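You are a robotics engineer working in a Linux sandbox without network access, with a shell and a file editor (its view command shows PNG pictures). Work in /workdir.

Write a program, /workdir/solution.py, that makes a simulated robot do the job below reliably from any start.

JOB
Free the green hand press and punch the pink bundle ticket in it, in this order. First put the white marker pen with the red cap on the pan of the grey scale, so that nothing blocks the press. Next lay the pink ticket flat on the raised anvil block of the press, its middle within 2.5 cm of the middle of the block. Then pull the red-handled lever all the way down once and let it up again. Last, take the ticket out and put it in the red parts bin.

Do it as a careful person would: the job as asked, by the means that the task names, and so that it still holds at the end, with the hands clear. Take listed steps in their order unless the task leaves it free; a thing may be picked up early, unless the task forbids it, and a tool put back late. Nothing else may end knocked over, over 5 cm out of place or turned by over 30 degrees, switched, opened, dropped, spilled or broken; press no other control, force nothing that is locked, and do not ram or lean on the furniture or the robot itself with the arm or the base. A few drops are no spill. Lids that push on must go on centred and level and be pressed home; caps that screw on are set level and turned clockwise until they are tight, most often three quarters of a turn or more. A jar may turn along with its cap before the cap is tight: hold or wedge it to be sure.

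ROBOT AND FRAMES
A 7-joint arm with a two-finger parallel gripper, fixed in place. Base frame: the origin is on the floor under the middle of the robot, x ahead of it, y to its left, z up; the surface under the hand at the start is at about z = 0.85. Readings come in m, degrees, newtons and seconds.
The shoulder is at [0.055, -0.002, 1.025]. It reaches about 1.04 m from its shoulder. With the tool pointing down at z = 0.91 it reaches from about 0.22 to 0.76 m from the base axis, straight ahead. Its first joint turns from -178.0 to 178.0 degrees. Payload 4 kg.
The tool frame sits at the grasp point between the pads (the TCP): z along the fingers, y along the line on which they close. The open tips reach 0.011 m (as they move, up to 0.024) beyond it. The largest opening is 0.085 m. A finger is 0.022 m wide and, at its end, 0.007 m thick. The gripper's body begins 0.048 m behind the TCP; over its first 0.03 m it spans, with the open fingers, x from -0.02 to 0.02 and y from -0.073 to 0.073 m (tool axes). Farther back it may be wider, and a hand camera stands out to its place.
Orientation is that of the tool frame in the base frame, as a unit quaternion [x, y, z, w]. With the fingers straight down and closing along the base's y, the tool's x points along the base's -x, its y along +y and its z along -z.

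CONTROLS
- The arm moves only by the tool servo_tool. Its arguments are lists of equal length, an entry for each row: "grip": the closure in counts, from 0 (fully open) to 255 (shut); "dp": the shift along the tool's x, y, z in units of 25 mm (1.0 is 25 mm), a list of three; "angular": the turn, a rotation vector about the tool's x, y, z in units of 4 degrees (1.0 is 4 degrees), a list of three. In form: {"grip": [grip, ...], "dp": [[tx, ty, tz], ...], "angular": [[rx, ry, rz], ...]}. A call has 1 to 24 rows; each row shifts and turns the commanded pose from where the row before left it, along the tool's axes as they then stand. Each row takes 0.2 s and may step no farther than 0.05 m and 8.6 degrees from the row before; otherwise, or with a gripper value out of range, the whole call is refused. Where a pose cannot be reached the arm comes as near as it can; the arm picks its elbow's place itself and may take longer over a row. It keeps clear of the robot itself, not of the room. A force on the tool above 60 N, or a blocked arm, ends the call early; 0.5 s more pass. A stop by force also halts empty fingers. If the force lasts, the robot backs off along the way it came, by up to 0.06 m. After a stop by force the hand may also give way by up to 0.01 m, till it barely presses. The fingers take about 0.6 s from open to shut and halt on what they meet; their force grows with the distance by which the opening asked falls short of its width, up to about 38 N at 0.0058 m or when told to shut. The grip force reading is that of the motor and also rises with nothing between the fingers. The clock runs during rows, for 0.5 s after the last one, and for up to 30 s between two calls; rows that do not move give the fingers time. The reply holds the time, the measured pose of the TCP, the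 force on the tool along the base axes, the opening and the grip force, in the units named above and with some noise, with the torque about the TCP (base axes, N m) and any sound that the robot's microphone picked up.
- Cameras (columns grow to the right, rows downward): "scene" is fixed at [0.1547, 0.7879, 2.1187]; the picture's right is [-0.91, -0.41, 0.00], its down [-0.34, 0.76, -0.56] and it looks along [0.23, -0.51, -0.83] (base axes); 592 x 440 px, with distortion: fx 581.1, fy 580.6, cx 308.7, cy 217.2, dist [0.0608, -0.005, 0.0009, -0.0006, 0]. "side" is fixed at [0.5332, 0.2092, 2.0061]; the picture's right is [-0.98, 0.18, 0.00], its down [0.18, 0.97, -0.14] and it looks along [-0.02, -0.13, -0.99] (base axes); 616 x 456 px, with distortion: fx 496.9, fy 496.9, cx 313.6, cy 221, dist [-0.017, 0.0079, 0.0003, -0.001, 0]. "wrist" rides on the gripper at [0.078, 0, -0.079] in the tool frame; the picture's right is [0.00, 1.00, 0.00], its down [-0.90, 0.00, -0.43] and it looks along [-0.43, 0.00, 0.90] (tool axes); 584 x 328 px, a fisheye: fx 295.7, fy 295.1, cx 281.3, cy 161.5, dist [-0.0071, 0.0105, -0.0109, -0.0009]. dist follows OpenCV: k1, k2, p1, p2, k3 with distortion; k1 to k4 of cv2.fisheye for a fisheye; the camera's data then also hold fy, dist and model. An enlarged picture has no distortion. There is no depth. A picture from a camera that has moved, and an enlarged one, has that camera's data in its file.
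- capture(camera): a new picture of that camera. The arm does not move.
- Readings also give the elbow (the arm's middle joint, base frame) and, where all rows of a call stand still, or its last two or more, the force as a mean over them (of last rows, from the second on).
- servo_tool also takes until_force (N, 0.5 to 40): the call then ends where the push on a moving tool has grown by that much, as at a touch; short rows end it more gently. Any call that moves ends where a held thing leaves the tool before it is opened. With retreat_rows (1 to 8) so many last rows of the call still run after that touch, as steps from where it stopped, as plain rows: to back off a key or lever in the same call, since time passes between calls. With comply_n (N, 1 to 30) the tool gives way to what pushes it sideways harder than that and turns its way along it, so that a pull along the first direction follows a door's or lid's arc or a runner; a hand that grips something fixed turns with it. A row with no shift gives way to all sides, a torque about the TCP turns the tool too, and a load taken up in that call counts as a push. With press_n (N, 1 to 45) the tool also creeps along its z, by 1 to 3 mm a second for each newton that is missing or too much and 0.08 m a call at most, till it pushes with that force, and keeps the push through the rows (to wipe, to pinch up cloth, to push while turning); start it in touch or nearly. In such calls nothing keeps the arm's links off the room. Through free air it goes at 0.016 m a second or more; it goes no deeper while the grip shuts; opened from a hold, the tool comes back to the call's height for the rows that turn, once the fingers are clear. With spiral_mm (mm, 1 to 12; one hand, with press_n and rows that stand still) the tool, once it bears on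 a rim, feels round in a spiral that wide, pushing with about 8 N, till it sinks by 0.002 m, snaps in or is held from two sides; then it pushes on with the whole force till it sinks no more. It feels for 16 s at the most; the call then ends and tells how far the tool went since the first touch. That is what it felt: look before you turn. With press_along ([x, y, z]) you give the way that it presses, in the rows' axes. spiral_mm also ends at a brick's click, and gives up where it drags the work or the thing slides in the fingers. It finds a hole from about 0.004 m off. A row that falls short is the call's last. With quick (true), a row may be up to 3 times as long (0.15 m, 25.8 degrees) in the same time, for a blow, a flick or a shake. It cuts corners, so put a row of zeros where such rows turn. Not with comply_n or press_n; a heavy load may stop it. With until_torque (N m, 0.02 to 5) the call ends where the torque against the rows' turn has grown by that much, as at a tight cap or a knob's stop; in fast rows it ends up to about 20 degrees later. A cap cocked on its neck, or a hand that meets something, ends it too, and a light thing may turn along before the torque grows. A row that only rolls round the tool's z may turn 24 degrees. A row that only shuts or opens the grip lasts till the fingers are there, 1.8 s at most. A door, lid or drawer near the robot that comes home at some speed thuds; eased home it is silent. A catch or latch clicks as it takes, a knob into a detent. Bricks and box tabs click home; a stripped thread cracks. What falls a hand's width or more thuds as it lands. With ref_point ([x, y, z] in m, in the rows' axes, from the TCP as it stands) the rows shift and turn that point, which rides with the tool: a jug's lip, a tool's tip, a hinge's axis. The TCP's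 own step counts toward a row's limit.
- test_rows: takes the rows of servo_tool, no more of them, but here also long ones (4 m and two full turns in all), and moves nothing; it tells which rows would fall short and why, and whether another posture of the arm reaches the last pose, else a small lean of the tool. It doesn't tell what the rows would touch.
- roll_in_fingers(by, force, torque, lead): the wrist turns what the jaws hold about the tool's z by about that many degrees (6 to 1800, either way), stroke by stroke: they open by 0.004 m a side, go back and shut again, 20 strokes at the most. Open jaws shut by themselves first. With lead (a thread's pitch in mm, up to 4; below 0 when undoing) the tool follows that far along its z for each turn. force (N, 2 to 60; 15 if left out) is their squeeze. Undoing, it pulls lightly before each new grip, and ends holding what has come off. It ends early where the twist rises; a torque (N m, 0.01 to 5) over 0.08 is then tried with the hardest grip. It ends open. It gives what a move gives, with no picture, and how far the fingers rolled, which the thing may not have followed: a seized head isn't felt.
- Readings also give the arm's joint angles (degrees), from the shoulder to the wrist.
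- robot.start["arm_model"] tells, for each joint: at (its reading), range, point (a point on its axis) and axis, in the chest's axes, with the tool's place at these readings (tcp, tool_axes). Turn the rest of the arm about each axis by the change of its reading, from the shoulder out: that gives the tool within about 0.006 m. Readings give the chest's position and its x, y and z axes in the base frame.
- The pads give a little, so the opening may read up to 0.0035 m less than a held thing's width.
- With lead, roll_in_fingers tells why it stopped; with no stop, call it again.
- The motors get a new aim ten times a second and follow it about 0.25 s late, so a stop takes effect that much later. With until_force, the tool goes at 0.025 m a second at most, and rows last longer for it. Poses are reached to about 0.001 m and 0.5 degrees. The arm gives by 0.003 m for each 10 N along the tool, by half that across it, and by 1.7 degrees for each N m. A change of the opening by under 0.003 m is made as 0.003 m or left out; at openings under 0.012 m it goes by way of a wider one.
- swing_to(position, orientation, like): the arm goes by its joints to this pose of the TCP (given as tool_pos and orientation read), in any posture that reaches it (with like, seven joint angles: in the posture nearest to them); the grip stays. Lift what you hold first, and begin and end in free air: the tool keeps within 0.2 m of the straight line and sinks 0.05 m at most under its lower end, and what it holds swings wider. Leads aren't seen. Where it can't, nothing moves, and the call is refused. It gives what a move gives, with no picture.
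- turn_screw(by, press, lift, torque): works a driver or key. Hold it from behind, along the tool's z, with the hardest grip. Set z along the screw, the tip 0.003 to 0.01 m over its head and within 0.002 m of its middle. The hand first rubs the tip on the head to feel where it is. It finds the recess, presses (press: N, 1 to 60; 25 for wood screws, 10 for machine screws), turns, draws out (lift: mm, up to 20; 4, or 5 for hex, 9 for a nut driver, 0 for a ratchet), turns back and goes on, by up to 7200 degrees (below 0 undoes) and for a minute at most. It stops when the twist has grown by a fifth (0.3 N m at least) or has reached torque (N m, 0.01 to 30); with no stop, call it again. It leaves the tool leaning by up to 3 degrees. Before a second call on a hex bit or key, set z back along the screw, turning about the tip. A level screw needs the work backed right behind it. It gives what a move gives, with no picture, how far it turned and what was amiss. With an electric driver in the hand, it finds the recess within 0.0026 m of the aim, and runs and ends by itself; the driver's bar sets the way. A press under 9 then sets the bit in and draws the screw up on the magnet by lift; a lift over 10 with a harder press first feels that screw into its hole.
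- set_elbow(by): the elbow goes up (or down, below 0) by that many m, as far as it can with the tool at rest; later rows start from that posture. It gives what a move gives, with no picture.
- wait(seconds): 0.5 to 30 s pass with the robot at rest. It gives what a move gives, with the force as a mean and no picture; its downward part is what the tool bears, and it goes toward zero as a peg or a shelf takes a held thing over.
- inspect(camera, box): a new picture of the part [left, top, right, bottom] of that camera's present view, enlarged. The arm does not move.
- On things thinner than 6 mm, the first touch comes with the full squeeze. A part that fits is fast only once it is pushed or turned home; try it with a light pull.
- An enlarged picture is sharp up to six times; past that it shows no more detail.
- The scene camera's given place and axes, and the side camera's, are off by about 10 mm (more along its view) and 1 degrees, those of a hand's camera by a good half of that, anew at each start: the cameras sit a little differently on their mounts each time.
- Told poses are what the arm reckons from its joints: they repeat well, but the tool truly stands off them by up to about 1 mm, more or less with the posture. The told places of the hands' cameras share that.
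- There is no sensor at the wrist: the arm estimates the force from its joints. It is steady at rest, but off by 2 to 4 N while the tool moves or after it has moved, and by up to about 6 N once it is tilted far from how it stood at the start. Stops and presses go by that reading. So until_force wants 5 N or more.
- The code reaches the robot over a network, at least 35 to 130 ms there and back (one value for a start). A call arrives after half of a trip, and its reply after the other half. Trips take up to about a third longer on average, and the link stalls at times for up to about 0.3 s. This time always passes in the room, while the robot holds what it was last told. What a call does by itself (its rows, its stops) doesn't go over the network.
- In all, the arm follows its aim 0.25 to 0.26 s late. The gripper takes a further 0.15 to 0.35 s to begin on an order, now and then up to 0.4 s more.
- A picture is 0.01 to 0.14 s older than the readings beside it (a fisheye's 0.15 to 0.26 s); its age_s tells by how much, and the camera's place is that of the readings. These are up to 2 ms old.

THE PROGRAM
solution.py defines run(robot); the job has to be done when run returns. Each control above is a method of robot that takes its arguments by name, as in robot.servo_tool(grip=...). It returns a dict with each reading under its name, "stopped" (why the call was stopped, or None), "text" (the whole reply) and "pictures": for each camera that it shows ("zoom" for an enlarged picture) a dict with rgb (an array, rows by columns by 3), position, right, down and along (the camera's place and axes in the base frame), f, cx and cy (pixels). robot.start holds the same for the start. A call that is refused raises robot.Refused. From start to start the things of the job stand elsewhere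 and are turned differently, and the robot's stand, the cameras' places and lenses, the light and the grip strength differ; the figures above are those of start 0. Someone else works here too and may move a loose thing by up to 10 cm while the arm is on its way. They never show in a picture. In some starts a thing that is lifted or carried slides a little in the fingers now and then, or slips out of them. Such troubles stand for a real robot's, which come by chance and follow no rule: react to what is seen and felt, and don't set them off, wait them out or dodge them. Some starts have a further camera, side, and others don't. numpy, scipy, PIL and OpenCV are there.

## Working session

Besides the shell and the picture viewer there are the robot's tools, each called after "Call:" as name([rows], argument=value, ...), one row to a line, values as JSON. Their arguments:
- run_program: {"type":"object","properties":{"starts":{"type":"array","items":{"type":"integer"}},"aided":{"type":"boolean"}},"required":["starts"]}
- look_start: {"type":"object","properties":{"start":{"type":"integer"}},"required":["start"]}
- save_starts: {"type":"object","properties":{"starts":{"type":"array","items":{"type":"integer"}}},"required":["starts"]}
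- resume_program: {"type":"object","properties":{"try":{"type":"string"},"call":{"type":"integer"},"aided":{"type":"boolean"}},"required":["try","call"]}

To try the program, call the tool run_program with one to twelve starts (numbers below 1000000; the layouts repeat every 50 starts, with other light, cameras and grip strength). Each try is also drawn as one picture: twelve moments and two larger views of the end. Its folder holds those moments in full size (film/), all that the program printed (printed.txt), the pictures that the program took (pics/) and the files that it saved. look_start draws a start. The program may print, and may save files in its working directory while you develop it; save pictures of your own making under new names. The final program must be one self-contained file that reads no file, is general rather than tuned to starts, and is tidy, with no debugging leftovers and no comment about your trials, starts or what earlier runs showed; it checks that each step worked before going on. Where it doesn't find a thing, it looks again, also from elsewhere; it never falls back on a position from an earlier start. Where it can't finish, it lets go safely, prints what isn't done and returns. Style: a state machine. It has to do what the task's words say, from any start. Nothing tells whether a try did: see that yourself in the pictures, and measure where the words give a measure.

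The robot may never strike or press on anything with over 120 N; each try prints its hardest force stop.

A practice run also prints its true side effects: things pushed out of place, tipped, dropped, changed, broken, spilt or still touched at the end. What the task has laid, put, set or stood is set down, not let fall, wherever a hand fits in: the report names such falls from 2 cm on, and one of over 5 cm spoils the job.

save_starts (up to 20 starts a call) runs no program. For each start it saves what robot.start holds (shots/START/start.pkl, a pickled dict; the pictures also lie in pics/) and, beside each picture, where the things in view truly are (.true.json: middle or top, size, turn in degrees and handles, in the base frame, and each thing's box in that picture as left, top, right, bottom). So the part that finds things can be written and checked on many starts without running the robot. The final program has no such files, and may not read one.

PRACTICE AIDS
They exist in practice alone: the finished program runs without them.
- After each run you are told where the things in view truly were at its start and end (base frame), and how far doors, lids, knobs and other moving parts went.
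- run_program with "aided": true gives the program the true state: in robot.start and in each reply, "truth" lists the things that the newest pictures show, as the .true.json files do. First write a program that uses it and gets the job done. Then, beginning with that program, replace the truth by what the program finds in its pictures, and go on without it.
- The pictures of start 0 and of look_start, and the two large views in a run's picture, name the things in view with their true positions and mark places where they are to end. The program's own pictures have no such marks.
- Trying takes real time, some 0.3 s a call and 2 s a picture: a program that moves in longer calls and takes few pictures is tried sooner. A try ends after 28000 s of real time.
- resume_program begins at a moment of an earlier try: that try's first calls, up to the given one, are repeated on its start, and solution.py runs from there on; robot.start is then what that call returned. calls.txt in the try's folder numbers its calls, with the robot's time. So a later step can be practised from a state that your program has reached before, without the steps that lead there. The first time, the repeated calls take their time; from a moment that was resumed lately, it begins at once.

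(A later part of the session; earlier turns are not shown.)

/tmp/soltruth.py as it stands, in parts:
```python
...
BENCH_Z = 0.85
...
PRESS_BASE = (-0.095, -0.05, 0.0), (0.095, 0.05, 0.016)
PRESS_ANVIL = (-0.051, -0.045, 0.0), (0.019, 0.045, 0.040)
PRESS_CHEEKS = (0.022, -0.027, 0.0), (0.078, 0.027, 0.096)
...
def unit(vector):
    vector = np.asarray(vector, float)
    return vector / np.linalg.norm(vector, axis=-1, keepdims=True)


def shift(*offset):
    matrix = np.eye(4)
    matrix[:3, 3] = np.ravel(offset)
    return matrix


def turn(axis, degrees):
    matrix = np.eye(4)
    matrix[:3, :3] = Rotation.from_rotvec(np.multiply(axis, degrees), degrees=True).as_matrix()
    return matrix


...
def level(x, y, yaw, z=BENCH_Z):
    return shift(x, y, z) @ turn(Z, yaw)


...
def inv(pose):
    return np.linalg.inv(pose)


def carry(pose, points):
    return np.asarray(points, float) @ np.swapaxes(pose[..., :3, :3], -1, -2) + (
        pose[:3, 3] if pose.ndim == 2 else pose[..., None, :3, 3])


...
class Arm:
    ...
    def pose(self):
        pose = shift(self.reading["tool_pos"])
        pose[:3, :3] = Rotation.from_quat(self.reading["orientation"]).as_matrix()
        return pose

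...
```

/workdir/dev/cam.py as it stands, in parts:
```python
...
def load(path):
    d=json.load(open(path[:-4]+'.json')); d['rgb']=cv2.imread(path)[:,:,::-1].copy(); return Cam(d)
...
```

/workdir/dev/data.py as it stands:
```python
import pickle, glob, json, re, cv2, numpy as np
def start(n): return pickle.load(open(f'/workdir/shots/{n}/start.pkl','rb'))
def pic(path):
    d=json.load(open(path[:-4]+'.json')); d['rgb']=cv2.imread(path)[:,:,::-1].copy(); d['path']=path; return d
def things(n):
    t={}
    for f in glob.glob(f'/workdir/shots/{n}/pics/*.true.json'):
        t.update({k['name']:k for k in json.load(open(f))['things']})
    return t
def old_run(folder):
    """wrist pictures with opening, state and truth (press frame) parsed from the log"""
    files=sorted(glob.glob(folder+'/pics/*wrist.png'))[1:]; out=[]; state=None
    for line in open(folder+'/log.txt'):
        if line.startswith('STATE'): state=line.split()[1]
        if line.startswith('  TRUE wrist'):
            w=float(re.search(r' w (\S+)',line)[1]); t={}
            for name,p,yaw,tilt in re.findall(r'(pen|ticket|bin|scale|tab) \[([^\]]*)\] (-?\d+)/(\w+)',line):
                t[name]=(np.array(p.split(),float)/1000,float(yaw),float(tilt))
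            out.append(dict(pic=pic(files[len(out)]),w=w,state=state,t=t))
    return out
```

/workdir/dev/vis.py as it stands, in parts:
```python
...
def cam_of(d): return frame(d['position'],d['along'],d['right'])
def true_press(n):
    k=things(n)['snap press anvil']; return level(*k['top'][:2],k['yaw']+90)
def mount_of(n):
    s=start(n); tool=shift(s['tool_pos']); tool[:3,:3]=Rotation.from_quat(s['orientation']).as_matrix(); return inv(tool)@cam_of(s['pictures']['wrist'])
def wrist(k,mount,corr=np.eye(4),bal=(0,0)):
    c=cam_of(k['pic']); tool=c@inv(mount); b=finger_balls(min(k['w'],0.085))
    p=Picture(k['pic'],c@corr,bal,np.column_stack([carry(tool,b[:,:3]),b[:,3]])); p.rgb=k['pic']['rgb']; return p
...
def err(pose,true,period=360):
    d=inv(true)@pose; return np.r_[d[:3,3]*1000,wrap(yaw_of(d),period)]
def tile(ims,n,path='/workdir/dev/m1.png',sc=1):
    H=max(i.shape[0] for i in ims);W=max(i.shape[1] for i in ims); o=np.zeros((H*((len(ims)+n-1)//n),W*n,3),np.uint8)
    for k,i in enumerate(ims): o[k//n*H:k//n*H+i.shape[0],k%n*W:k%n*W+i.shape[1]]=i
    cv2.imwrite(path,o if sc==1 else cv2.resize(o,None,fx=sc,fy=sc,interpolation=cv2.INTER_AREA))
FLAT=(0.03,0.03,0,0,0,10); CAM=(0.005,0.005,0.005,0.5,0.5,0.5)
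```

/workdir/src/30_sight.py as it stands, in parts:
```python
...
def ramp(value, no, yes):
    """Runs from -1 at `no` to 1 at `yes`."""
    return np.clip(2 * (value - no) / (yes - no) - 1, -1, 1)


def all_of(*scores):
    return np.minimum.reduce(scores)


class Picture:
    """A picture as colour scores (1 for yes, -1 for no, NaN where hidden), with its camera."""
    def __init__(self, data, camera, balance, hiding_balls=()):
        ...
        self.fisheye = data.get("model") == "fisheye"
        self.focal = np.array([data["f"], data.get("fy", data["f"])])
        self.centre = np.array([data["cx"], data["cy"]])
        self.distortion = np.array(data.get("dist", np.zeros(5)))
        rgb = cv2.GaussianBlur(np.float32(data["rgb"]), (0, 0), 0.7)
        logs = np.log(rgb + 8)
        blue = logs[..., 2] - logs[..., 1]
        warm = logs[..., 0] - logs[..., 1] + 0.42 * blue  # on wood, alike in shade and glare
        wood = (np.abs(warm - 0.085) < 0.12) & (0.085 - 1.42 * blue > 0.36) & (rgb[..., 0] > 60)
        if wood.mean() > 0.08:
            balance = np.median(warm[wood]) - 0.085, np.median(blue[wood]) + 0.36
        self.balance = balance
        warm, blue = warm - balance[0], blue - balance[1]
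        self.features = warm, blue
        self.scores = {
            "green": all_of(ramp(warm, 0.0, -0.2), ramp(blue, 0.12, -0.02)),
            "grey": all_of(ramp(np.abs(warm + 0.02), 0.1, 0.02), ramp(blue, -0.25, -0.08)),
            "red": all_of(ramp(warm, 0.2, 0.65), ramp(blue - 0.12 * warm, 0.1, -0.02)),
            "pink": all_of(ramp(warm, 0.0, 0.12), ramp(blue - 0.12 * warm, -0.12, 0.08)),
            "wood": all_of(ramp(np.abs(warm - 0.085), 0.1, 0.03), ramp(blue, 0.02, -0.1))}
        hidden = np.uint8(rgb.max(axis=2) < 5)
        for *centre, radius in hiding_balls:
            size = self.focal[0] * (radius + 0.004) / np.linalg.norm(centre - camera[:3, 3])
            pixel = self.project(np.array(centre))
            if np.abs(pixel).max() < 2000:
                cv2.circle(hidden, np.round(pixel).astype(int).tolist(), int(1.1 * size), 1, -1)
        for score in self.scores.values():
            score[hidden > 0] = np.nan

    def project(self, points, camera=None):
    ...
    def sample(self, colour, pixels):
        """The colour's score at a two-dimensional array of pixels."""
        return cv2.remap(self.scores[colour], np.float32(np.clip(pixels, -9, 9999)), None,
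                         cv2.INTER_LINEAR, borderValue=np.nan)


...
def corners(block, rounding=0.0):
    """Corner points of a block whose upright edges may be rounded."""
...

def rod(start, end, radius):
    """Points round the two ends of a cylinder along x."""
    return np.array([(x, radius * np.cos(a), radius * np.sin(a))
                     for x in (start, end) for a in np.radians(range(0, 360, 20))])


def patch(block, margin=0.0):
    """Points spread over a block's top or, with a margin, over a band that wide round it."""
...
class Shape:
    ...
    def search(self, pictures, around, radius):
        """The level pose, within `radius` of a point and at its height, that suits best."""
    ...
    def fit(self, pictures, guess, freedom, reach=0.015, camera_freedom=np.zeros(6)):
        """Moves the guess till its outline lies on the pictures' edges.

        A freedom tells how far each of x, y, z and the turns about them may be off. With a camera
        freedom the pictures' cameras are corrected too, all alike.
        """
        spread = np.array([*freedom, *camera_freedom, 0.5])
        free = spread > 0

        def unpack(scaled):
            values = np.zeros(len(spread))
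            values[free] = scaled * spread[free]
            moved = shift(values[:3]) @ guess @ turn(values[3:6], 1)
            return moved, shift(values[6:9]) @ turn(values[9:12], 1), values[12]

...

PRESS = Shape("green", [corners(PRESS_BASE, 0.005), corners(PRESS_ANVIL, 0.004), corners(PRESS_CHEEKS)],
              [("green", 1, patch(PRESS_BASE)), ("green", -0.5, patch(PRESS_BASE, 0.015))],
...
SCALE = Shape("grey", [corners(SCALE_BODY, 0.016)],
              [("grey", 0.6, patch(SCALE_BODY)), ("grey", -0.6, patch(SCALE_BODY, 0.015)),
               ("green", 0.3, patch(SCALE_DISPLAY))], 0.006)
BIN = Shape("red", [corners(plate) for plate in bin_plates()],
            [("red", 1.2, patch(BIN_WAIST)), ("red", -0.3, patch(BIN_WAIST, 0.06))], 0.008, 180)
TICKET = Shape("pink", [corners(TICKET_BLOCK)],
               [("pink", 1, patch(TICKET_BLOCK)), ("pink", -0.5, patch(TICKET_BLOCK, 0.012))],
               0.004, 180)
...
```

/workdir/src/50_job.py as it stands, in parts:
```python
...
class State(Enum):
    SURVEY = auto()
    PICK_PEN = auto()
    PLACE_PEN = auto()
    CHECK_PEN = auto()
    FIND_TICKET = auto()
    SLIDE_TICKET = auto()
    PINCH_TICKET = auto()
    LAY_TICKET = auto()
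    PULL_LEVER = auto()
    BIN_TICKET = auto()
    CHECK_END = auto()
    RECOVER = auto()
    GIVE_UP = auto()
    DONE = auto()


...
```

View /workdir/dev/m1.png

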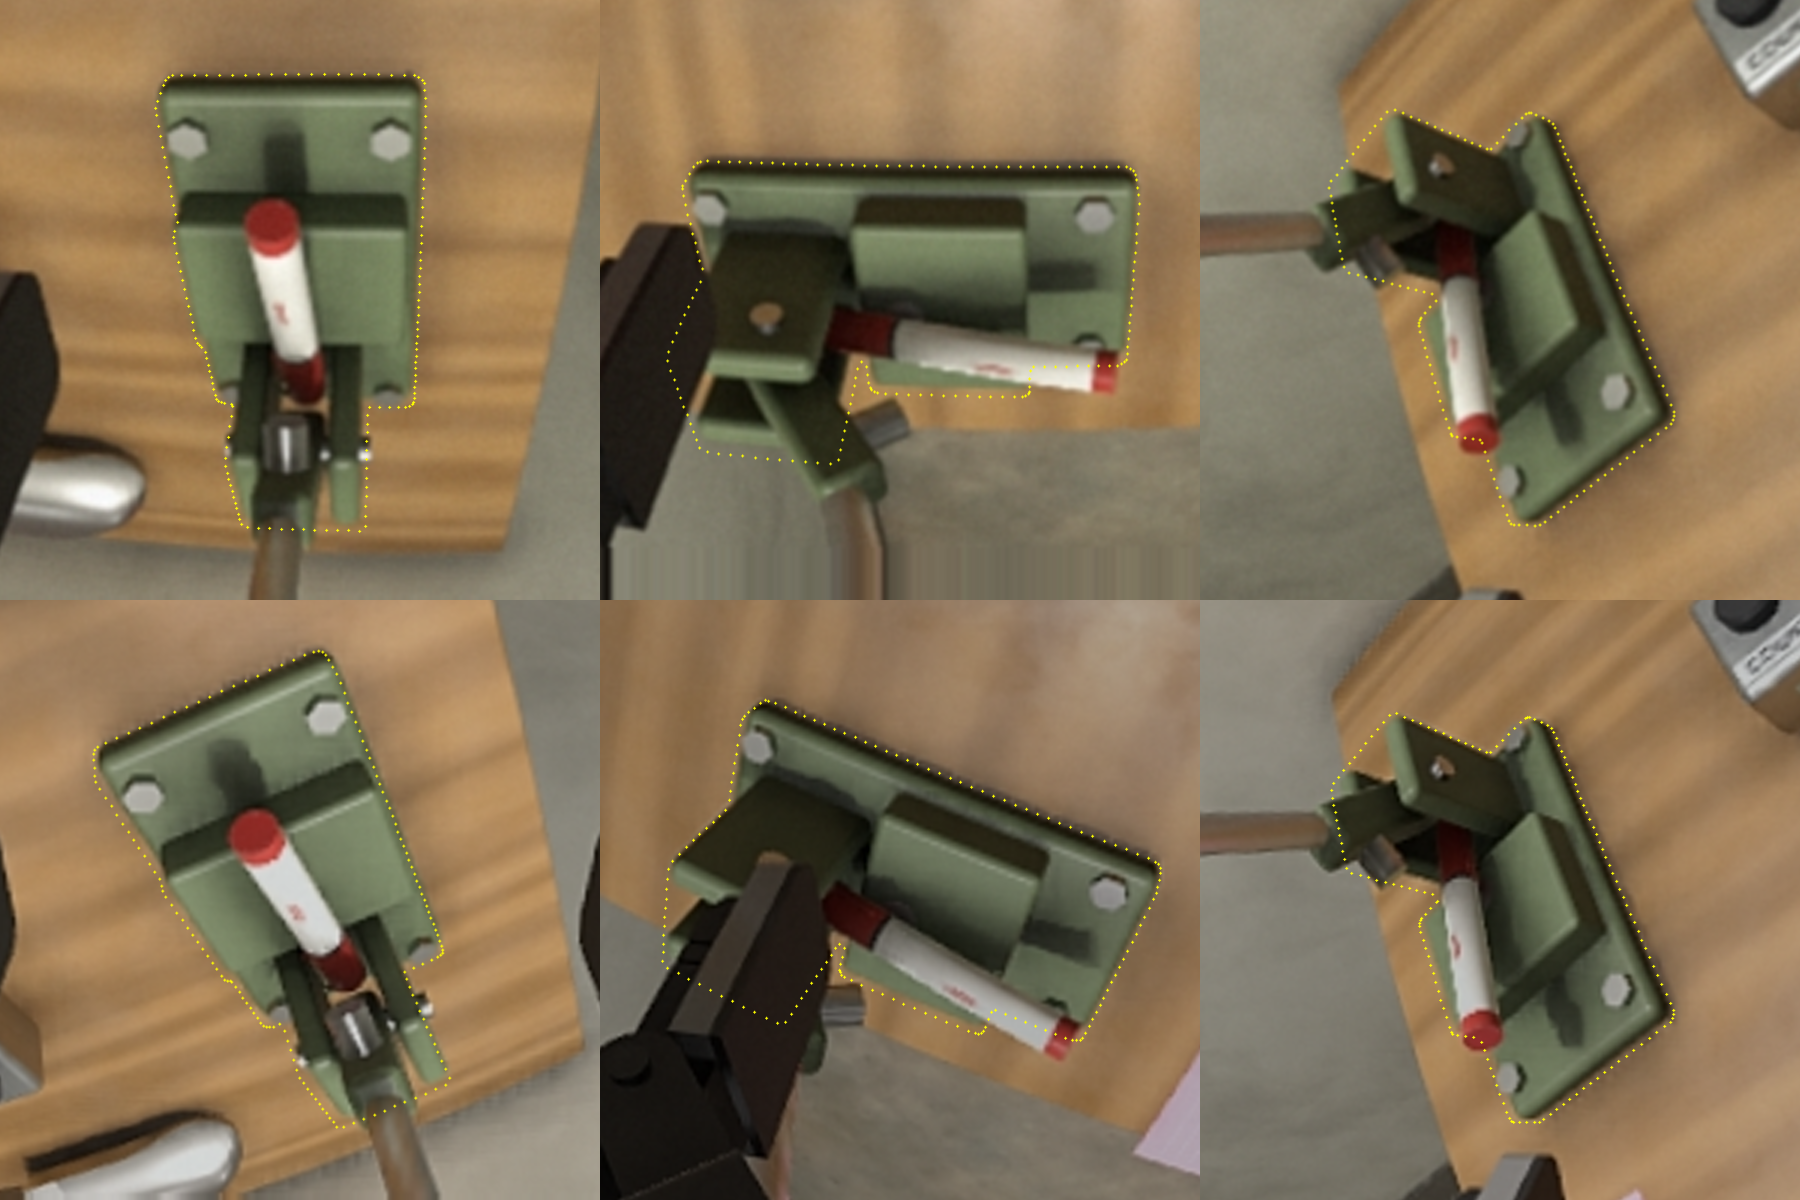

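```bash
cd /workdir && cat > /tmp/v2.py <<'E'
exec(open('/workdir/dev/vis.py').read())
def disc(x,y,z,r): return np.array([(x+r*np.cos(a),y+r*np.sin(a),z) for a in np.radians(range(0,360,30))])
B0=np.array([(-0.078,-0.037,0.022),(-0.078,0.037,0.022),(0.08,-0.037,0.022),(0.08,0.037,0.022)])
runs=(1,2,3,7,11,16,18,23,26,28); obs=[]; ims=[]
for i,n in enumerate(runs):
    R=old_run(f'/workdir/runs/012_start{n}'); M=mount_of(n); P=true_press(n)
    V=[wrist(k,M) for k in R[:3]]; f=PRESS.fit(V,P,FLAT,0.015,CAM[:2]+(0.002,)+CAM[3:]); c=PRESS.last[2]
    for k in R:
        p=wrist(k,M); px=p.project(carry(f.pose,B0),p.camera@c)
        g=np.nan_to_num(p.scores['green'],nan=-1); lum=p.rgb.astype(float).min(2)
        for j,q in enumerate(px):
            d=np.linalg.norm(carry(P,B0[j])-p.camera[:3,3]); r=296*0.0068/d
            if not(2.5*r<q[0]<584-2.5*r and 2.5*r<q[1]<328-2.5*r): continue
            yy,xx=np.mgrid[:328,:584]; near=np.hypot(xx-q[0],yy-q[1])<1.7*r
            if np.isnan(p.scores['green'][near]).any(): continue
            hi=np.percentile(lum[near],85); lo=np.percentile(lum[near],40)
            lab,_=ndimage.label(near&(lum>(hi+lo)/2)&(g<0.5)); l=lab[int(round(q[1])),int(round(q[0]))]
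            if not l: continue
            m=lab==l; cosv=(p.camera[2,3]-0.872)/d; ratio=m.sum()/(np.pi*r*r*cosv)
            if 0.75<ratio<1.25: obs.append((i,j,p,P,np.array([xx[m].mean(),yy[m].mean()]),ratio))
print(len(obs),Counter(o[1] for o in obs),np.median([o[5] for o in obs]))
def res(x):
    B=x[:12].reshape(4,3); out=[]
    for i,j,p,P,q,_ in obs:
        v=x[12+6*i:18+6*i]; out.append(p.project(carry(P,B[j]),p.camera@shift(v[:3]*0.005)@turn(v[3:]*0.5,1))-q)
    return np.r_[np.ravel(out),0.5*x[12:]]
s=least_squares(res,np.r_[B0.ravel(),np.zeros(60)],loss='soft_l1',f_scale=0.7,x_scale='jac',max_nfev=25)
print(s.x[:12].reshape(4,3)*1000); print(np.round(s.x[12:].reshape(-1,6)*[5,5,5,5,5,5],1)); print(np.median(np.abs(s.fun[:-60])))
np.save('/tmp/mounts.npy',s.x[12:].reshape(-1,6)*[.005,.005,.005,.5,.5,.5])
E
python3 /tmp/v2.py
```

```text
134 Counter({0: 73, 1: 52, 2: 6, 3: 3}) 1.1317132161023613
[[-76.8 -38.   20.7]
 [-77.1  37.8  21.6]
 [ 82.2 -39.9  23.4]
 [ 64.6  35.9  37. ]]
[[  5.4  -2.9  -1.2  -4.7  -0.3   0.2]
 [ -0.9  -4.7   3.2  -1.4  -5.6   0.7]
 [ -0.1   2.1  -1.    0.9   2.4   1.8]
 [  4.2  -6.2 -14.9  -4.3  -9.1   6.5]
 [  2.6  -1.1  -5.4  -1.5  -3.4   4.1]
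 [ -0.1   4.7  -9.    2.6  -2.8  -2. ]
 [  1.9   0.5  -8.3   1.2   2.1   5.2]
 [ -3.7  -0.7   0.2  -1.2   1.4  -1.4]
 [  8.   -1.9  -3.    3.1  -1.4  -5.7]
 [ -3.9   2.2  -2.4   2.2   5.5  -0.2]]
0.2745813442395182
```

```bash
cd /workdir && python3 - <<'E'
import re
s=open('src/30_sight.py').read()
s=s.replace('''def rod(start''','''def pebble(block, radius):
    """Points at the corners of a block all of whose edges are rounded."""
    low, high = np.array(block)
    ball = unit([d for d in product((-1, 0, 1), repeat=3) if any(d)])
    return (corners((low + radius, high - radius))[:, None] + radius * ball).reshape(-1, 3)


def rod(start''')
s=s.replace('''[corners(PRESS_BASE, 0.005), corners(PRESS_ANVIL, 0.004), corners(PRESS_CHEEKS)]''','''[pebble(block, 0.004) for block in (PRESS_BASE, PRESS_ANVIL, *CHEEKS)]''')
s=s.replace('''PRESS = Shape''','''CHEEKS = [((0.022, y - 0.006, 0), (0.078, y + 0.006, 0.096)) for y in (-0.021, 0.021)]
PRESS = Shape''')
s=s.replace("spread = np.array([*freedom, *camera_freedom, 0.5])","spread = np.array([*freedom, *camera_freedom, 1.0])")
open('src/30_sight.py','w').write(s)
E
sed -i 's/CAM=(0.005,0.005,0.005,0.5,0.5,0.5)/CAM=(0.004,0.004,0.008,0.45,0.45,0.45)/' dev/vis.py
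cat > /tmp/v3.py <<'E'
exec(open('/workdir/dev/vis.py').read())
ims=[]; MB=np.load('/tmp/mounts.npy'); E={0:[],1:[]}
for i,n in enumerate((1,2,3,7,11,16,18,23,26,28)):
    R=old_run(f'/workdir/runs/012_start{n}'); M=mount_of(n); P=true_press(n)
    V=[wrist(k,M) for k in R[:3]]
    f=PRESS.fit(V,P@level(0.006,-0.008,3,0),FLAT,0.015,CAM); c=PRESS.last[2]
    print(n,'fit',err(f.pose,P),'%.2f %.2f swell %.2f'%(f.matched,f.visible,PRESS.last[1]),c[:3,3]*1000,Rotation.from_matrix(c[:3,:3]).as_rotvec(degrees=True)*10,'bolts',MB[i]*[1e3,1e3,1e3,10,10,10])
    for k in R:
        if k['state'] not in ('FIND_TICKET','SLIDE_TICKET','CHECK_END') or 'ticket' not in k['t']: continue
        pos,yaw,tilt=k['t']['ticket']; T=P@level(*pos[:2],yaw-90,pos[2]); out=[]
        for j,cc in enumerate((c,shift(MB[i,:3])@turn(MB[i,3:],1))):
            p=wrist(k,M,cc,V[0].balance); m=TICKET.search([p],T[:3,3]+(0.02,0.01,0),0.1)
            g=TICKET.fit([p],m.pose,FLAT,0.01); sw=TICKET.last[1]; h=TICKET.fit([p],m.pose,(0.03,0.03,0.02,5,5,10),0.01)
            e=err(g.pose,T,180); E[j].append(e)
            out.append('%s'%e[[0,1,3]]+(' s%.2f m%.2f v%.2f sw%.1f z%.1f tilt%.1f'%(m.score,g.matched,g.visible,sw,(h.pose[2,3]-T[2,3])*1e3,np.degrees(np.arccos(h.pose[2,2]))) if j==0 else ''))
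        if n in (1,7,16,23): print('   ',k['state'][:5],'z%d'%(pos[2]*1000),*out)
for j in E: print(np.sqrt(np.mean(np.square(E[j]),0)),np.abs(E[j]).max(0))
E
python3 /tmp/v3.py
```

```text
1 fit [ 0.9 -0.8  0.  -0.2] 0.77 0.92 swell -1.34 [ 4.  -2.2 -0.1] [-2.2  1.4  0.8] bolts [ 5.4 -2.9 -1.2 -4.7 -0.3  0.2]
    FIND_ z1 [-0.8 -0.3 -0.2] s1.28 m1.00 v1.00 sw-0.8 z-2.3 tilt0.5 [-0.1  0.1 -0.1]
    SLIDE z1 [-0.8 -0.5 -0. ] s1.08 m1.00 v0.99 sw-1.5 z-2.6 tilt0.5 [-0.8  0.3  0. ]
    SLIDE z1 [-0.7 -0.1 -0.2] s1.06 m1.00 v0.88 sw-1.1 z-1.3 tilt1.0 [-0.7  0.7 -0.1]
    SLIDE z1 [-0.7  1.2 -0.2] s1.03 m0.96 v0.89 sw-0.9 z-1.2 tilt1.2 [-0.8  2.  -0.1]
    FIND_ z41 [ 0.5 -1.   0. ] s1.30 m0.98 v1.00 sw-0.5 z-2.9 tilt0.5 [ 0.3 -0.2  0.1]
    FIND_ z41 [-0.9 -0.2 -0. ] s1.24 m0.96 v1.00 sw-0.6 z-3.6 tilt0.6 [-0.   0.1  0. ]
2 fit [-0.8  0.9  0.   0.2] 0.77 0.93 swell -1.35 [-1.1 -4.5  2. ] [-0.  -4.7 -4.1] bolts [-0.9 -4.7  3.2 -1.4 -5.6  0.7]
3 fit [ 0.4  0.4  0.  -0.5] 0.78 0.93 swell -1.24 [ 1.5  0.5 -0.5] [-2.2  0.5  5.4] bolts [-0.1  2.1 -1.   0.9  2.4  1.8]
7 fit [ 0.4 -2.2  0.   0.2] 0.78 0.93 swell -1.57 [ -0.5  -5.8 -11. ] [-0.9 -3.4  2.8] bolts [  4.2  -6.2 -14.9  -4.3  -9.1   6.5]
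    FIND_ z1 [-0.8 -1.9  0.3] s1.28 m0.99 v1.00 sw-1.1 z-4.5 tilt0.8 [ 1.3 -0.9 -0.1]
    SLIDE z1 [-1.1 -2.3  0.4] s1.16 m0.97 v0.99 sw-1.8 z-4.4 tilt0.4 [-0.3  0.4 -0.1]
    SLIDE z1 [-0.8 -1.4  0.6] s1.08 m0.98 v0.88 sw-1.8 z-4.0 tilt0.5 [0.1 1.2 0.1]
    SLIDE z1 [-0.3 -1.5  0.6] s1.04 m0.97 v0.91 sw-1.5 z-2.3 tilt1.3 [0.2 0.9 0.2]
    SLIDE z1 [-0.  -1.8  0.3] s1.00 m0.96 v0.89 sw-1.3 z-2.6 tilt1.0 [0.8 0.8 0. ]
    FIND_ z41 [ 0.3 -3.1  0.5] s1.22 m0.95 v1.00 sw-0.9 z-4.9 tilt0.7 [-0.  -0.8 -0. ]
    FIND_ z41 [-1.9 -2.6  0.3] s1.24 m0.93 v1.00 sw-1.0 z-6.0 tilt0.8 [ 0.9 -1.8 -0.3]
    CHECK z5 [0.1 1.6 0.2] s0.27 m0.92 v1.00 sw-0.6 z-6.9 tilt0.7 [-1.7  1.8 -0.5]
11 fit [-0.6 -0.3  0.  -0.4] 0.74 0.93 swell -1.57 [ 1.2 -1.8 -3.8] [-2.5 -1.8  5.7] bolts [ 2.6 -1.1 -5.4 -1.5 -3.4  4.1]
16 fit [ 0.9  0.   0.  -0.2] 0.82 0.94 swell -0.96 [ 0.4  2.4 -9.5] [-0.3 -3.7 -0.4] bolts [-0.1  4.7 -9.   2.6 -2.8 -2. ]
    FIND_ z1 [-1.9  1.   0. ] s1.01 m0.94 v1.00 sw-0.5 z1.8 tilt2.5 [-1.   0.4  0.3]
    SLIDE z1 [-1.6  1.2  0. ] s1.14 m0.92 v0.93 sw-0.3 z0.7 tilt1.6 [0.  0.9 0.3]
    SLIDE z1 [-2.4  1.3  0.3] s1.00 m0.87 v0.90 sw-0.9 z-2.0 tilt1.2 [-0.7  1.   0.6]
    FIND_ z41 [0.3 0.3 0.5] s1.02 m0.98 v1.00 sw-0.3 z-1.8 tilt0.8 [ 1.3 -0.3  0.8]
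    FIND_ z41 [-2.1  1.1  0.5] s1.04 m0.97 v1.00 sw-0.5 z-2.8 tilt0.7 [-1.2  0.5  0.7]
    CHECK z5 [ 2.3 -2.3 -0.2] s1.12 m1.00 v0.78 sw0.1 z0.8 tilt0.7 [ 2.7 -1.7  0.1]
18 fit [-0.7 -0.8  0.  -0. ] 0.74 0.92 swell -1.53 [ 2.5 -0.6 -7.1] [0.6 0.4 3.5] bolts [ 1.9  0.5 -8.3  1.2  2.1  5.2]
23 fit [-0.1  0.7  0.   0. ] 0.75 0.93 swell -1.32 [-1.8 -1.7 -0.1] [-3.  -1.5 -2.1] bolts [-3.7 -0.7  0.2 -1.2  1.4 -1.4]
    FIND_ z1 [0.7 1.4 0. ] s0.68 m0.83 v1.00 sw-0.8 z-2.5 tilt1.1 [0.5 0.8 0.1]
    SLIDE z1 [-0.4  0.9  0. ] s0.97 m1.00 v1.00 sw-1.4 z-2.7 tilt0.6 [ 0.1 -0.1 -0. ]
    SLIDE z1 [-0.3  0.8 -0.1] s0.97 m1.00 v0.88 sw-1.5 z-2.7 tilt0.5 [ 0.3 -0.1 -0.1]
    SLIDE z1 [-0.2  2.2 -0.3] s0.98 m0.98 v0.88 sw-0.7 z-0.9 tilt1.1 [ 0.3  1.3 -0.3]
    FIND_ z41 [-1.1  1.   0.6] s0.62 m0.81 v1.00 sw-0.8 z-4.6 tilt1.4 [-0.4  0.7  0.6]
    FIND_ z41 [-0.3  2.5  1.2] s0.40 m0.52 v1.00 sw0.1 z-0.1 tilt0.8 [-0.5  2.1  1.2]
    FIND_ z5 [-2.   0.4  0.5] s0.92 m0.71 v1.00 sw-1.8 z-12.8 tilt1.0 [-1.9  0.8  0.4]
26 fit [-0.7  0.5  0.  -0.1] 0.77 0.92 swell -1.24 [ 7. -3. -4.] [ 1.9  1.1 -5. ] bolts [ 8.  -1.9 -3.   3.1 -1.4 -5.7]
28 fit [ 1.2  0.4  0.  -0.4] 0.78 0.93 swell -1.04 [-0.6 -0.3 -2.9] [-1.4  1.4  0.7] bolts [-3.9  2.2 -2.4  2.2  5.5 -0.2]
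[ 1.7 11.8  0.  10.1] [ 10. 104.   0.  90.]
[ 1.5 11.7  0.  10.1] [ 10. 104.   0.  90.]
```

```bash
cd /workdir && cat > /tmp/v4.py <<'E'
exec(open('/workdir/dev/vis.py').read())
MB=np.load('/tmp/mounts.npy'); S={}
def add(name,p,pts):
    px=p.project(pts)[None]; ok=np.isfinite(p.sample('grey',px))[0]
    w,b=(cv2.remap(f.astype(np.float32),np.float32(px),None,cv2.INTER_LINEAR)[0][ok] for f in p.features)
    if ok.sum(): S.setdefault(name,[]).append(np.c_[w,b])
for i,n in enumerate((1,2,3,7,11,16,18,23,26,28)):
    R=old_run(f'/workdir/runs/012_start{n}'); M=mount_of(n); P=true_press(n); cc=shift(MB[i,:3])@turn(MB[i,3:],1); bal=(0,0); B=[]
    for k in R:
        p=wrist(k,M,cc,bal); bal=p.balance; B.append(bal)
        if 'ticket' in k['t'] and k['state'] in ('SURVEY','FIND_TICKET','SLIDE_TICKET','CHECK_END'):
            pos,yaw,tilt=k['t']['ticket']; T=P@level(*pos[:2],yaw-90,pos[2]); add('ticket_bin' if pos[0]>0.03 else 'ticket',p,carry(T,patch(TICKET_BLOCK)[::7]*0.85))
        if k['state']=='BIN_TICKET':
            pos,yaw,tilt=k['t']['bin']; T=P@level(*pos[:2],yaw-90,0.06); q=carry(T,patch(((-.09,-.06,0),(.09,.06,0)))[::7]); q=q[np.abs(carry(inv(p.camera),q)[:,0])>0.02]; add('bin',p,q)
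        if k['state']=='SURVEY':
            add('scale',p,carry(P@shift(-0.165,-0.36,0),patch(((-.06,-.07,0),(.09,.07,0.018)))[::17]))
            add('tab',p,carry(P@shift(-0.165,-0.16,0),patch(((-.01,-.025,0),(.01,.025,0.003)))[::3]))
            add('wood',p,carry(P,patch(((-.12,-.135,0),(.25,-.11,0.0)))[::5]) ) if k['t']['ticket'][0][0]<-0.17 else 0
            add('floor',p,carry(P,patch(((-.3,.17,0),(.0,.3,0.0)))[::17]) )
    print(n,np.round(np.array(B)[:,0]*100).astype(int),np.round(np.array(B)[:,1]*100).astype(int))
ims=[]
for name,v in S.items():
    v=np.vstack(v); H=np.histogram2d(-v[:,1],v[:,0],[300,420],[(-0.4,0.6),(-0.2,1.2)])[0]
    im=cv2.applyColorMap(np.uint8(np.clip(np.log1p(H)*60,0,255)),cv2.COLORMAP_INFERNO)
    for x in np.arange(-0.2,1.2,0.1): im[::4,int(round((x+0.2)*300))]=(255,255,255) if abs(x)<1e-6 else (110,110,110)
    for y in np.arange(-0.4,0.59,0.1): im[int(round((y+0.4)*300)),::4]=(255,255,255) if abs(y)<1e-6 else (110,110,110)
    cv2.putText(im,name,(300,20),0,0.6,(0,255,0),1); ims.append(im)
tile(ims,4)
E
python3 /tmp/v4.py
```

```text
1 [-1 -1 -1 -1 -1 -1 -1 -1 -1  0  0 -1  0  0 -1 -1] [-2  3  2  3 -1 -3 -3 -3 -3 -3 -3 -2 -2 -3  0  0]
2 [-3 -3 -3 -3 -2 -2 -2 -3 -3 -2 -2 -3 -2 -2 -2 -2] [10 13 11 10 11 10  9 11 11 10 11 10 11 10 10 10]
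3 [3 3 3 3 3 4 4 3 3 4 4 4 4 4 4 4] [3 6 6 6 3 1 1 3 3 2 2 3 3 2 2 0]
7 [0 0 0 0 1 1 1 0 0 0 2 2 1 1 1 1 1] [ 0  3  2 -3 -1 -3 -3 -3 -3 -3 -3 -3 -2 -2 -3  0  0]
11 [2 2 2 2 2 2 2 2 2 2 2 2 2 2 2 2 2 2 2 2 3 2 2] [5 8 8 3 4 3 3 5 5 4 4 5 5 6 6 5 4 3 5 5 3 9 8]
16 [1 1 1 1 1 0 0 1 1 1 1 1 1 2 2] [2 7 7 7 3 1 1 2 1 1 2 2 1 3 1]
18 [5 5 5 4 5 4 4 4 4 5 5 5 5 5 5] [-1  4  4 -1  0 -2 -2 -2 -3 -3 -1 -1 -2  3  3]
23 [1 1 0 1 0 0 0 1 1 1 1 1 1 1] [ 9 12 11  8  9  8  7  9  9  8  8  9  9  8]
26 [0 1 1 1 1 1 1 0 1 1 1 1 1 1 1] [4 9 8 8 5 4 4 3 3 3 4 4 3 4 5]
28 [1 0 0 0 0 1 1 0 1 0 1 1 1 1 1 1 1 1 1 1 1 1 1] [3 5 5 6 1 0 0 1 2 2 3 2 1 2 2 2 1 0 2 2 1 2 0]
```

View /workdir/dev/m1.png

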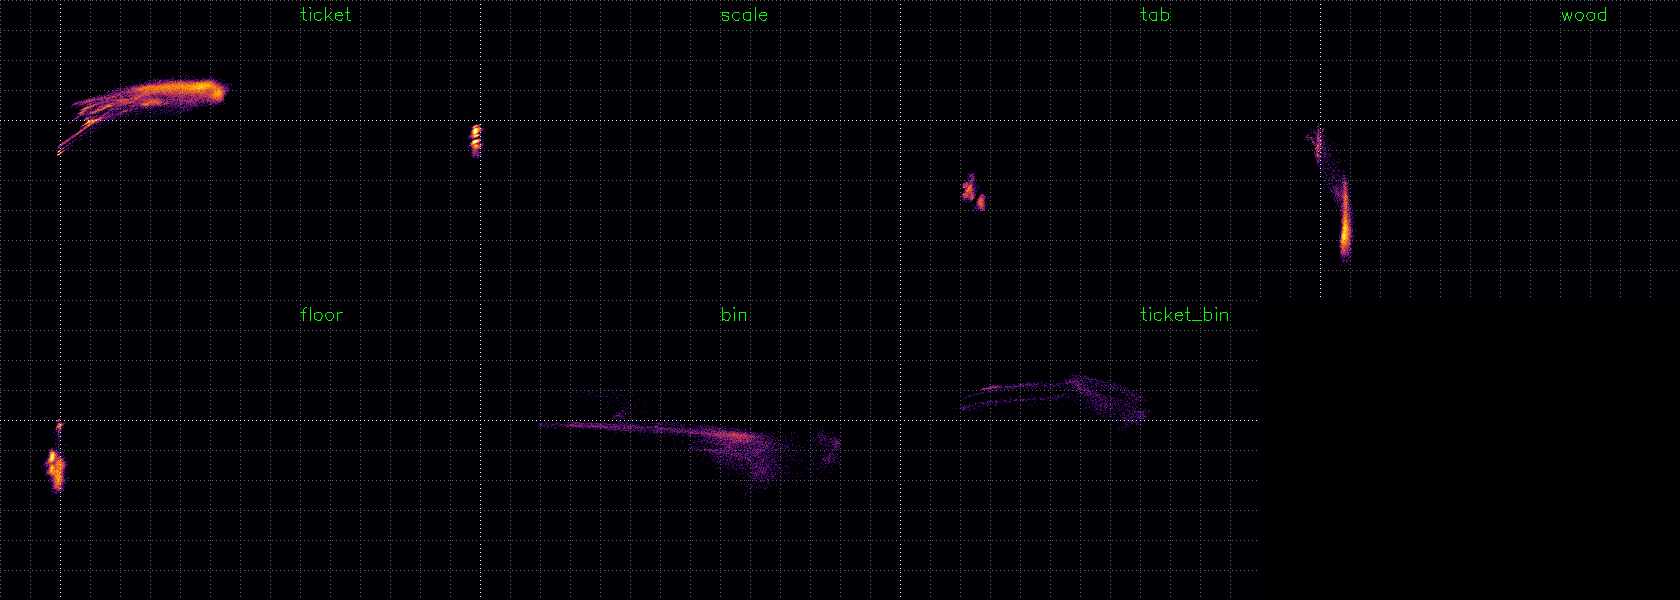

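```bash
cd /workdir && python3 - <<'E'
s=open('src/30_sight.py').read()
a=s.index("        if wood.mean() > 0.08:"); b=s.index("        hidden = np.uint8")
s=s[:a]+'''        if wood.mean() > 0.08:
            balance = np.median(warm[wood]) - 0.085, np.percentile(blue[wood], 20) + 0.345
        self.balance = balance
        warm, blue = warm - np.float32(balance[0]), blue - np.float32(balance[1])
        self.features = warm, blue
        pink = all_of(ramp(warm, 0.0, 0.08), ramp(blue - 0.2 * np.minimum(warm, 0.3), -0.07, 0.07))
        self.scores = {
            "green": all_of(ramp(warm, 0.02, -0.18), ramp(blue, 0.14, 0.02)),
            "grey": all_of(ramp(np.abs(warm + 0.02), 0.1, 0.02), ramp(blue, -0.2, -0.05)),
            "red": all_of(ramp(warm, 0.15, 0.55), ramp(blue, 0.14, 0.04)),
            "pink": np.maximum(pink, 0.6 * ramp(rgb[..., ::2].min(axis=2), 225, 250) - 0.4),
            "wood": all_of(ramp(np.abs(warm - 0.085), 0.11, 0.03), ramp(blue, 0.06, -0.04))}
'''+s[b:]
s=s.replace("(0.085 - 1.42 * blue > 0.36)","(blue < -0.2)")
open('src/30_sight.py','w').write(s)
E
cat > /tmp/v5.py <<'E'
exec(open('/workdir/dev/vis.py').read())
ims=[]
for n in range(40):
    s=start(n); d=s['pictures']['scene']; T=things(n); P=true_press(n); t=time.time()
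    p=Picture(d,cam_of(d),(0,0)); p.rgb=d['rgb']; out=[]
    for name,sh,tn,z,per in (('P',PRESS,'snap press anvil',0,180),('B',BIN,'packed bin',0,180),('S',SCALE,'bench scale',0,360),('T',TICKET,'bundle ticket',0.001,180)):
        m=sh.search([p],np.array([0.25,0,BENCH_Z+z]),0.8)
        f=sh.fit([p],m.pose,FLAT,0.02)
        if name=='B':
            g=sh.fit([p],m.pose@turn(Z,180),FLAT,0.02); f=max(f,g,key=lambda f:f.matched); per=360
        if tn in T:
            k=T[tn]; TP=level(*k.get('centre',k.get('top'))[:2],k['yaw']+90,BENCH_Z+z); e=err(f.pose,TP,per)[[0,1,3]].round().astype(int)
        else: e='?'
        out.append('%s %.2f %.2f %s'%(name,m.score,f.matched,e))
    print(n,np.round(p.balance,2).astype(float).round(2).tolist(),*out,'%.1fs'%(time.time()-t))
E
python3 /tmp/v5.py
```

```text
0 [0.01, -0.06] P 0.74 0.91 [-13  -4   0] B 1.29 0.44 [ 52 -42 -91] S 1.04 1.00 [-15  -7   0] T 1.39 1.00 [12  2  0] 2.2s
1 [-0.02, -0.09] P 0.77 0.83 [ 1 21  2] B 1.27 0.30 [-13  73   7] S 1.02 0.82 [4 7 2] T 1.41 1.00 [  0 -13   1] 2.2s
2 [0.0, 0.0] P 0.76 0.61 [-1  0  1] B 1.09 0.38 [ -19  -24 -180] S 0.92 0.99 [ 3 -4  1] T 1.29 1.00 [4 6 1] 2.1s
3 [0.03, -0.04] P 0.81 0.86 [ 9 -7  1] B 1.31 0.66 [  58   21 -178] S 1.08 1.00 [ 12 -13   1] T 1.36 1.00 [-10   9   0] 2.1s
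4 [-0.01, -0.0] P 0.84 0.94 [29 -6  0] B 1.28 0.39 [  9 -33 -89] S 1.12 0.98 [29 -8 -1] T 1.40 1.00 [-28   6   0] 2.1s
5 [-0.01, 0.01] P 0.82 0.79 [ 14 -16   1] B 1.23 0.19 [  6  -6 172] S 0.90 1.00 [ 19 -34   1] T 1.38 1.00 [-10  18   1] 2.2s
6 [0.0, -0.05] P 0.74 0.82 [ 10 -15   1] B 1.27 0.54 [  49   23 -176] S 1.05 1.00 [ 14 -18   1] T 1.35 1.00 [-14  17   0] 2.2s
7 [-0.0, 0.06] P 0.15 0.00 [-331 -570   -8] B 1.26 0.74 [  3 -11   2] S 0.33 0.18 ? T 0.32 0.33 [ 139 -636   83] 2.1s
8 [0.05, -0.05] P 0.83 0.89 [23 -2 -1] B 1.28 0.38 [ 19 -34 -90] S 1.05 0.96 ? T 1.37 1.00 [-21  -3  -1] 2.2s
9 [0.01, -0.08] P 0.93 0.90 [ 2 -2  0] B 1.26 0.93 [ -7  10 180] S 1.08 1.00 [ 3 -9  0] T 1.40 1.00 [1 4 0] 2.0s
10 [0.0, 0.02] P 0.78 0.97 [ 4  6 -1] B 1.33 0.35 [36  4 90] S 1.08 0.97 [ 1 15 -1] T 1.31 0.96 [ -9 -11  -1] 2.0s
11 [-0.0, -0.02] P 0.74 0.90 [-10   4  -1] B 1.26 0.31 [ 38 -15  53] S 1.08 0.98 [-13   3  -1] T 1.37 1.00 [12 -5  0] 2.0s
12 [-0.02, -0.04] P 0.86 0.83 [-22  10  -1] B 1.26 0.92 [32 -2 -2] S 1.06 1.00 [-33   7  -1] T 1.37 1.00 [ 30 -13  -1] 2.0s
13 [0.0, 0.0] P 1.12 0.82 [-10  13  -1] B 1.23 0.33 [ 14 -54 180] S 0.72 0.80 [-18  21  -1] T 1.37 1.00 [ 11 -17  -1] 2.0s
14 [-0.02, -0.0] P 0.77 0.93 [-2 13  2] B 1.31 0.49 [ -11   -2 -179] S 1.04 1.00 [9 8 2] T 1.37 1.00 [-1 -7  2] 2.0s
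15 [0.08, 0.01] P 0.94 0.58 [-31   3   0] B 1.30 0.50 [38 14  2] S 1.09 1.00 [-26  11   0] T 0.95 0.93 [29 -3  0] 2.0s
16 [0.08, -0.07] P 0.70 0.62 [ -1 -16   0] B 1.20 0.41 [ 27   7 -59] S 0.94 1.00 ? T 1.32 1.00 [ 1 14  0] 2.0s
17 [-0.02, -0.01] P 0.82 0.88 [  8 -23   1] B 1.31 0.51 [ -14   45 -178] S 1.02 0.92 [ 10 -34   1] T 1.20 0.92 [-5 30  0] 2.0s
18 [0.03, -0.08] P 0.69 0.79 [ 28 -16   0] B 1.30 0.44 [-26   9  -3] S 0.90 0.94 [ 25 -34   1] T 0.96 0.85 [-19  11   0] 2.0s
19 [0.01, -0.05] P 0.80 0.61 [-10 -11   0] B 1.34 0.67 [ 88 -12 180] S 1.04 1.00 [-13 -19   0] T 1.01 0.73 [11 12 -1] 2.1s
20 [0.0, -0.01] P 0.77 0.83 [  3 -29   0] B 1.25 0.15 [  4   3 177] S 1.00 0.99 [  5 -43   0] T 1.42 0.99 [-3 32  0] 2.0s
21 [-0.01, -0.07] P 0.77 0.68 [-12   7   1] B 1.31 0.42 [  11   -2 -177] S 0.86 0.64 [-7 21  1] T 1.36 0.95 [ 7 -6  0] 2.0s
22 [-0.0, -0.01] P 0.76 0.69 [-3  3  0] B 1.33 0.87 [15  3  0] S 1.08 0.95 [ 4 10  0] T 1.33 0.99 [-1 -3  1] 2.0s
23 [0.04, 0.01] P 0.69 0.84 [19  2 -1] B 1.31 0.87 [-13 -19   0] S 0.93 0.81 ? T 1.04 1.00 [-11  -5  -1] 2.0s
24 [-0.03, -0.08] P 0.76 0.94 [ 2 -6  0] B 1.26 0.88 [-1 10 -1] S 1.07 1.00 [ 0 -7 -1] T 1.42 1.00 [-3  4 -1] 2.0s
25 [0.03, 0.07] P 0.73 0.81 [13 12 -1] B 0.70 0.33 [-11 -34 174] S 0.92 1.00 [9 9 0] T 0.54 0.96 [-11 -11   0] 2.0s
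26 [0.0, 0.01] P 0.80 0.95 [ -1 -13   0] B 1.28 0.96 [  -5   26 -180] S 0.99 1.00 [ -4 -23   0] T 1.35 1.00 [ 3 11  0] 2.0s
27 [0.03, 0.05] P 1.00 0.60 [-10  17  -1] B 1.26 0.51 [ 12 -30 179] S 1.02 0.75 ? T 1.21 0.96 [  9 -22   0] 2.0s
28 [0.02, -0.01] P 1.02 0.80 [-2 11  1] B 1.33 0.66 [  30   -7 -179] S 1.00 1.00 [-2  2  1] T 1.18 0.97 [ 2 -3  1] 2.0s
29 [-0.02, -0.01] P 0.77 0.87 [-5 -5  0] B 1.29 0.96 [   7   19 -180] S 0.99 0.87 [-15 -19   0] T 1.33 0.90 [11 10  0] 2.0s
30 [-0.03, -0.03] P 0.88 0.87 [  9 -14   1] B 1.30 0.36 [-14 157   0] S 0.93 0.86 [  6 -28   0] T 1.43 1.00 [-7 15  0] 2.0s
31 [0.01, -0.06] P 0.76 0.94 [-10  11   1] B 1.26 0.92 [   3    2 -179] S 1.02 1.00 [-12  -2   0] T 1.39 1.00 [ 14 -10   0] 2.0s
32 [-0.04, 0.02] P 0.83 0.95 [ -8 -12   0] B 1.27 0.47 [ 49 -34 -90] S 1.08 1.00 [-12 -13   0] T 1.36 1.00 [ 8 10 -1] 2.2s
33 [0.01, 0.01] P 0.88 0.52 [-3 12  0] B 1.31 0.47 [   3    8 -179] S 0.94 0.80 ? T 1.39 1.00 [  5 -13   0] 2.3s
34 [0.06, -0.06] P 0.87 0.79 [-14   3  -1] B 1.26 0.38 [ 18   3 -38] S 1.10 0.99 [-13   9   0] T 1.41 1.00 [11 -4 -1] 2.2s
35 [0.0, 0.02] P 1.06 0.55 [19 -7  0] B 1.25 0.34 [-19 -39 175] S 1.06 0.81 [13 -7 -1] T 1.24 0.97 [-15   6  -1] 2.2s
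36 [-0.01, 0.04] P 0.87 0.79 [ 12 -21  -1] B 1.25 0.92 [-7 27 -2] S 1.06 1.00 [  6 -21  -1] T 1.37 1.00 [-8 15 -1] 2.0s
37 [-0.01, 0.02] P 0.80 0.80 [ 5 -9  1] B 1.35 0.87 [ -13  -10 -179] S 1.06 1.00 [  7 -14   1] T 1.38 1.00 [-5 11  0] 2.0s
38 [0.01, -0.01] P 0.85 0.59 [-9 13  0] B 1.36 0.51 [ -14    5 -177] S 0.91 0.98 [-7 13  0] T 1.12 0.96 [  9 -12   0] 2.0s
39 [0.07, 0.07] P 0.97 0.85 [-19  10   0] B 1.22 0.36 [ 23 -49   0] S 1.09 0.78 [-21   9   1] T 1.18 0.97 [23 -9  1] 2.1s
```

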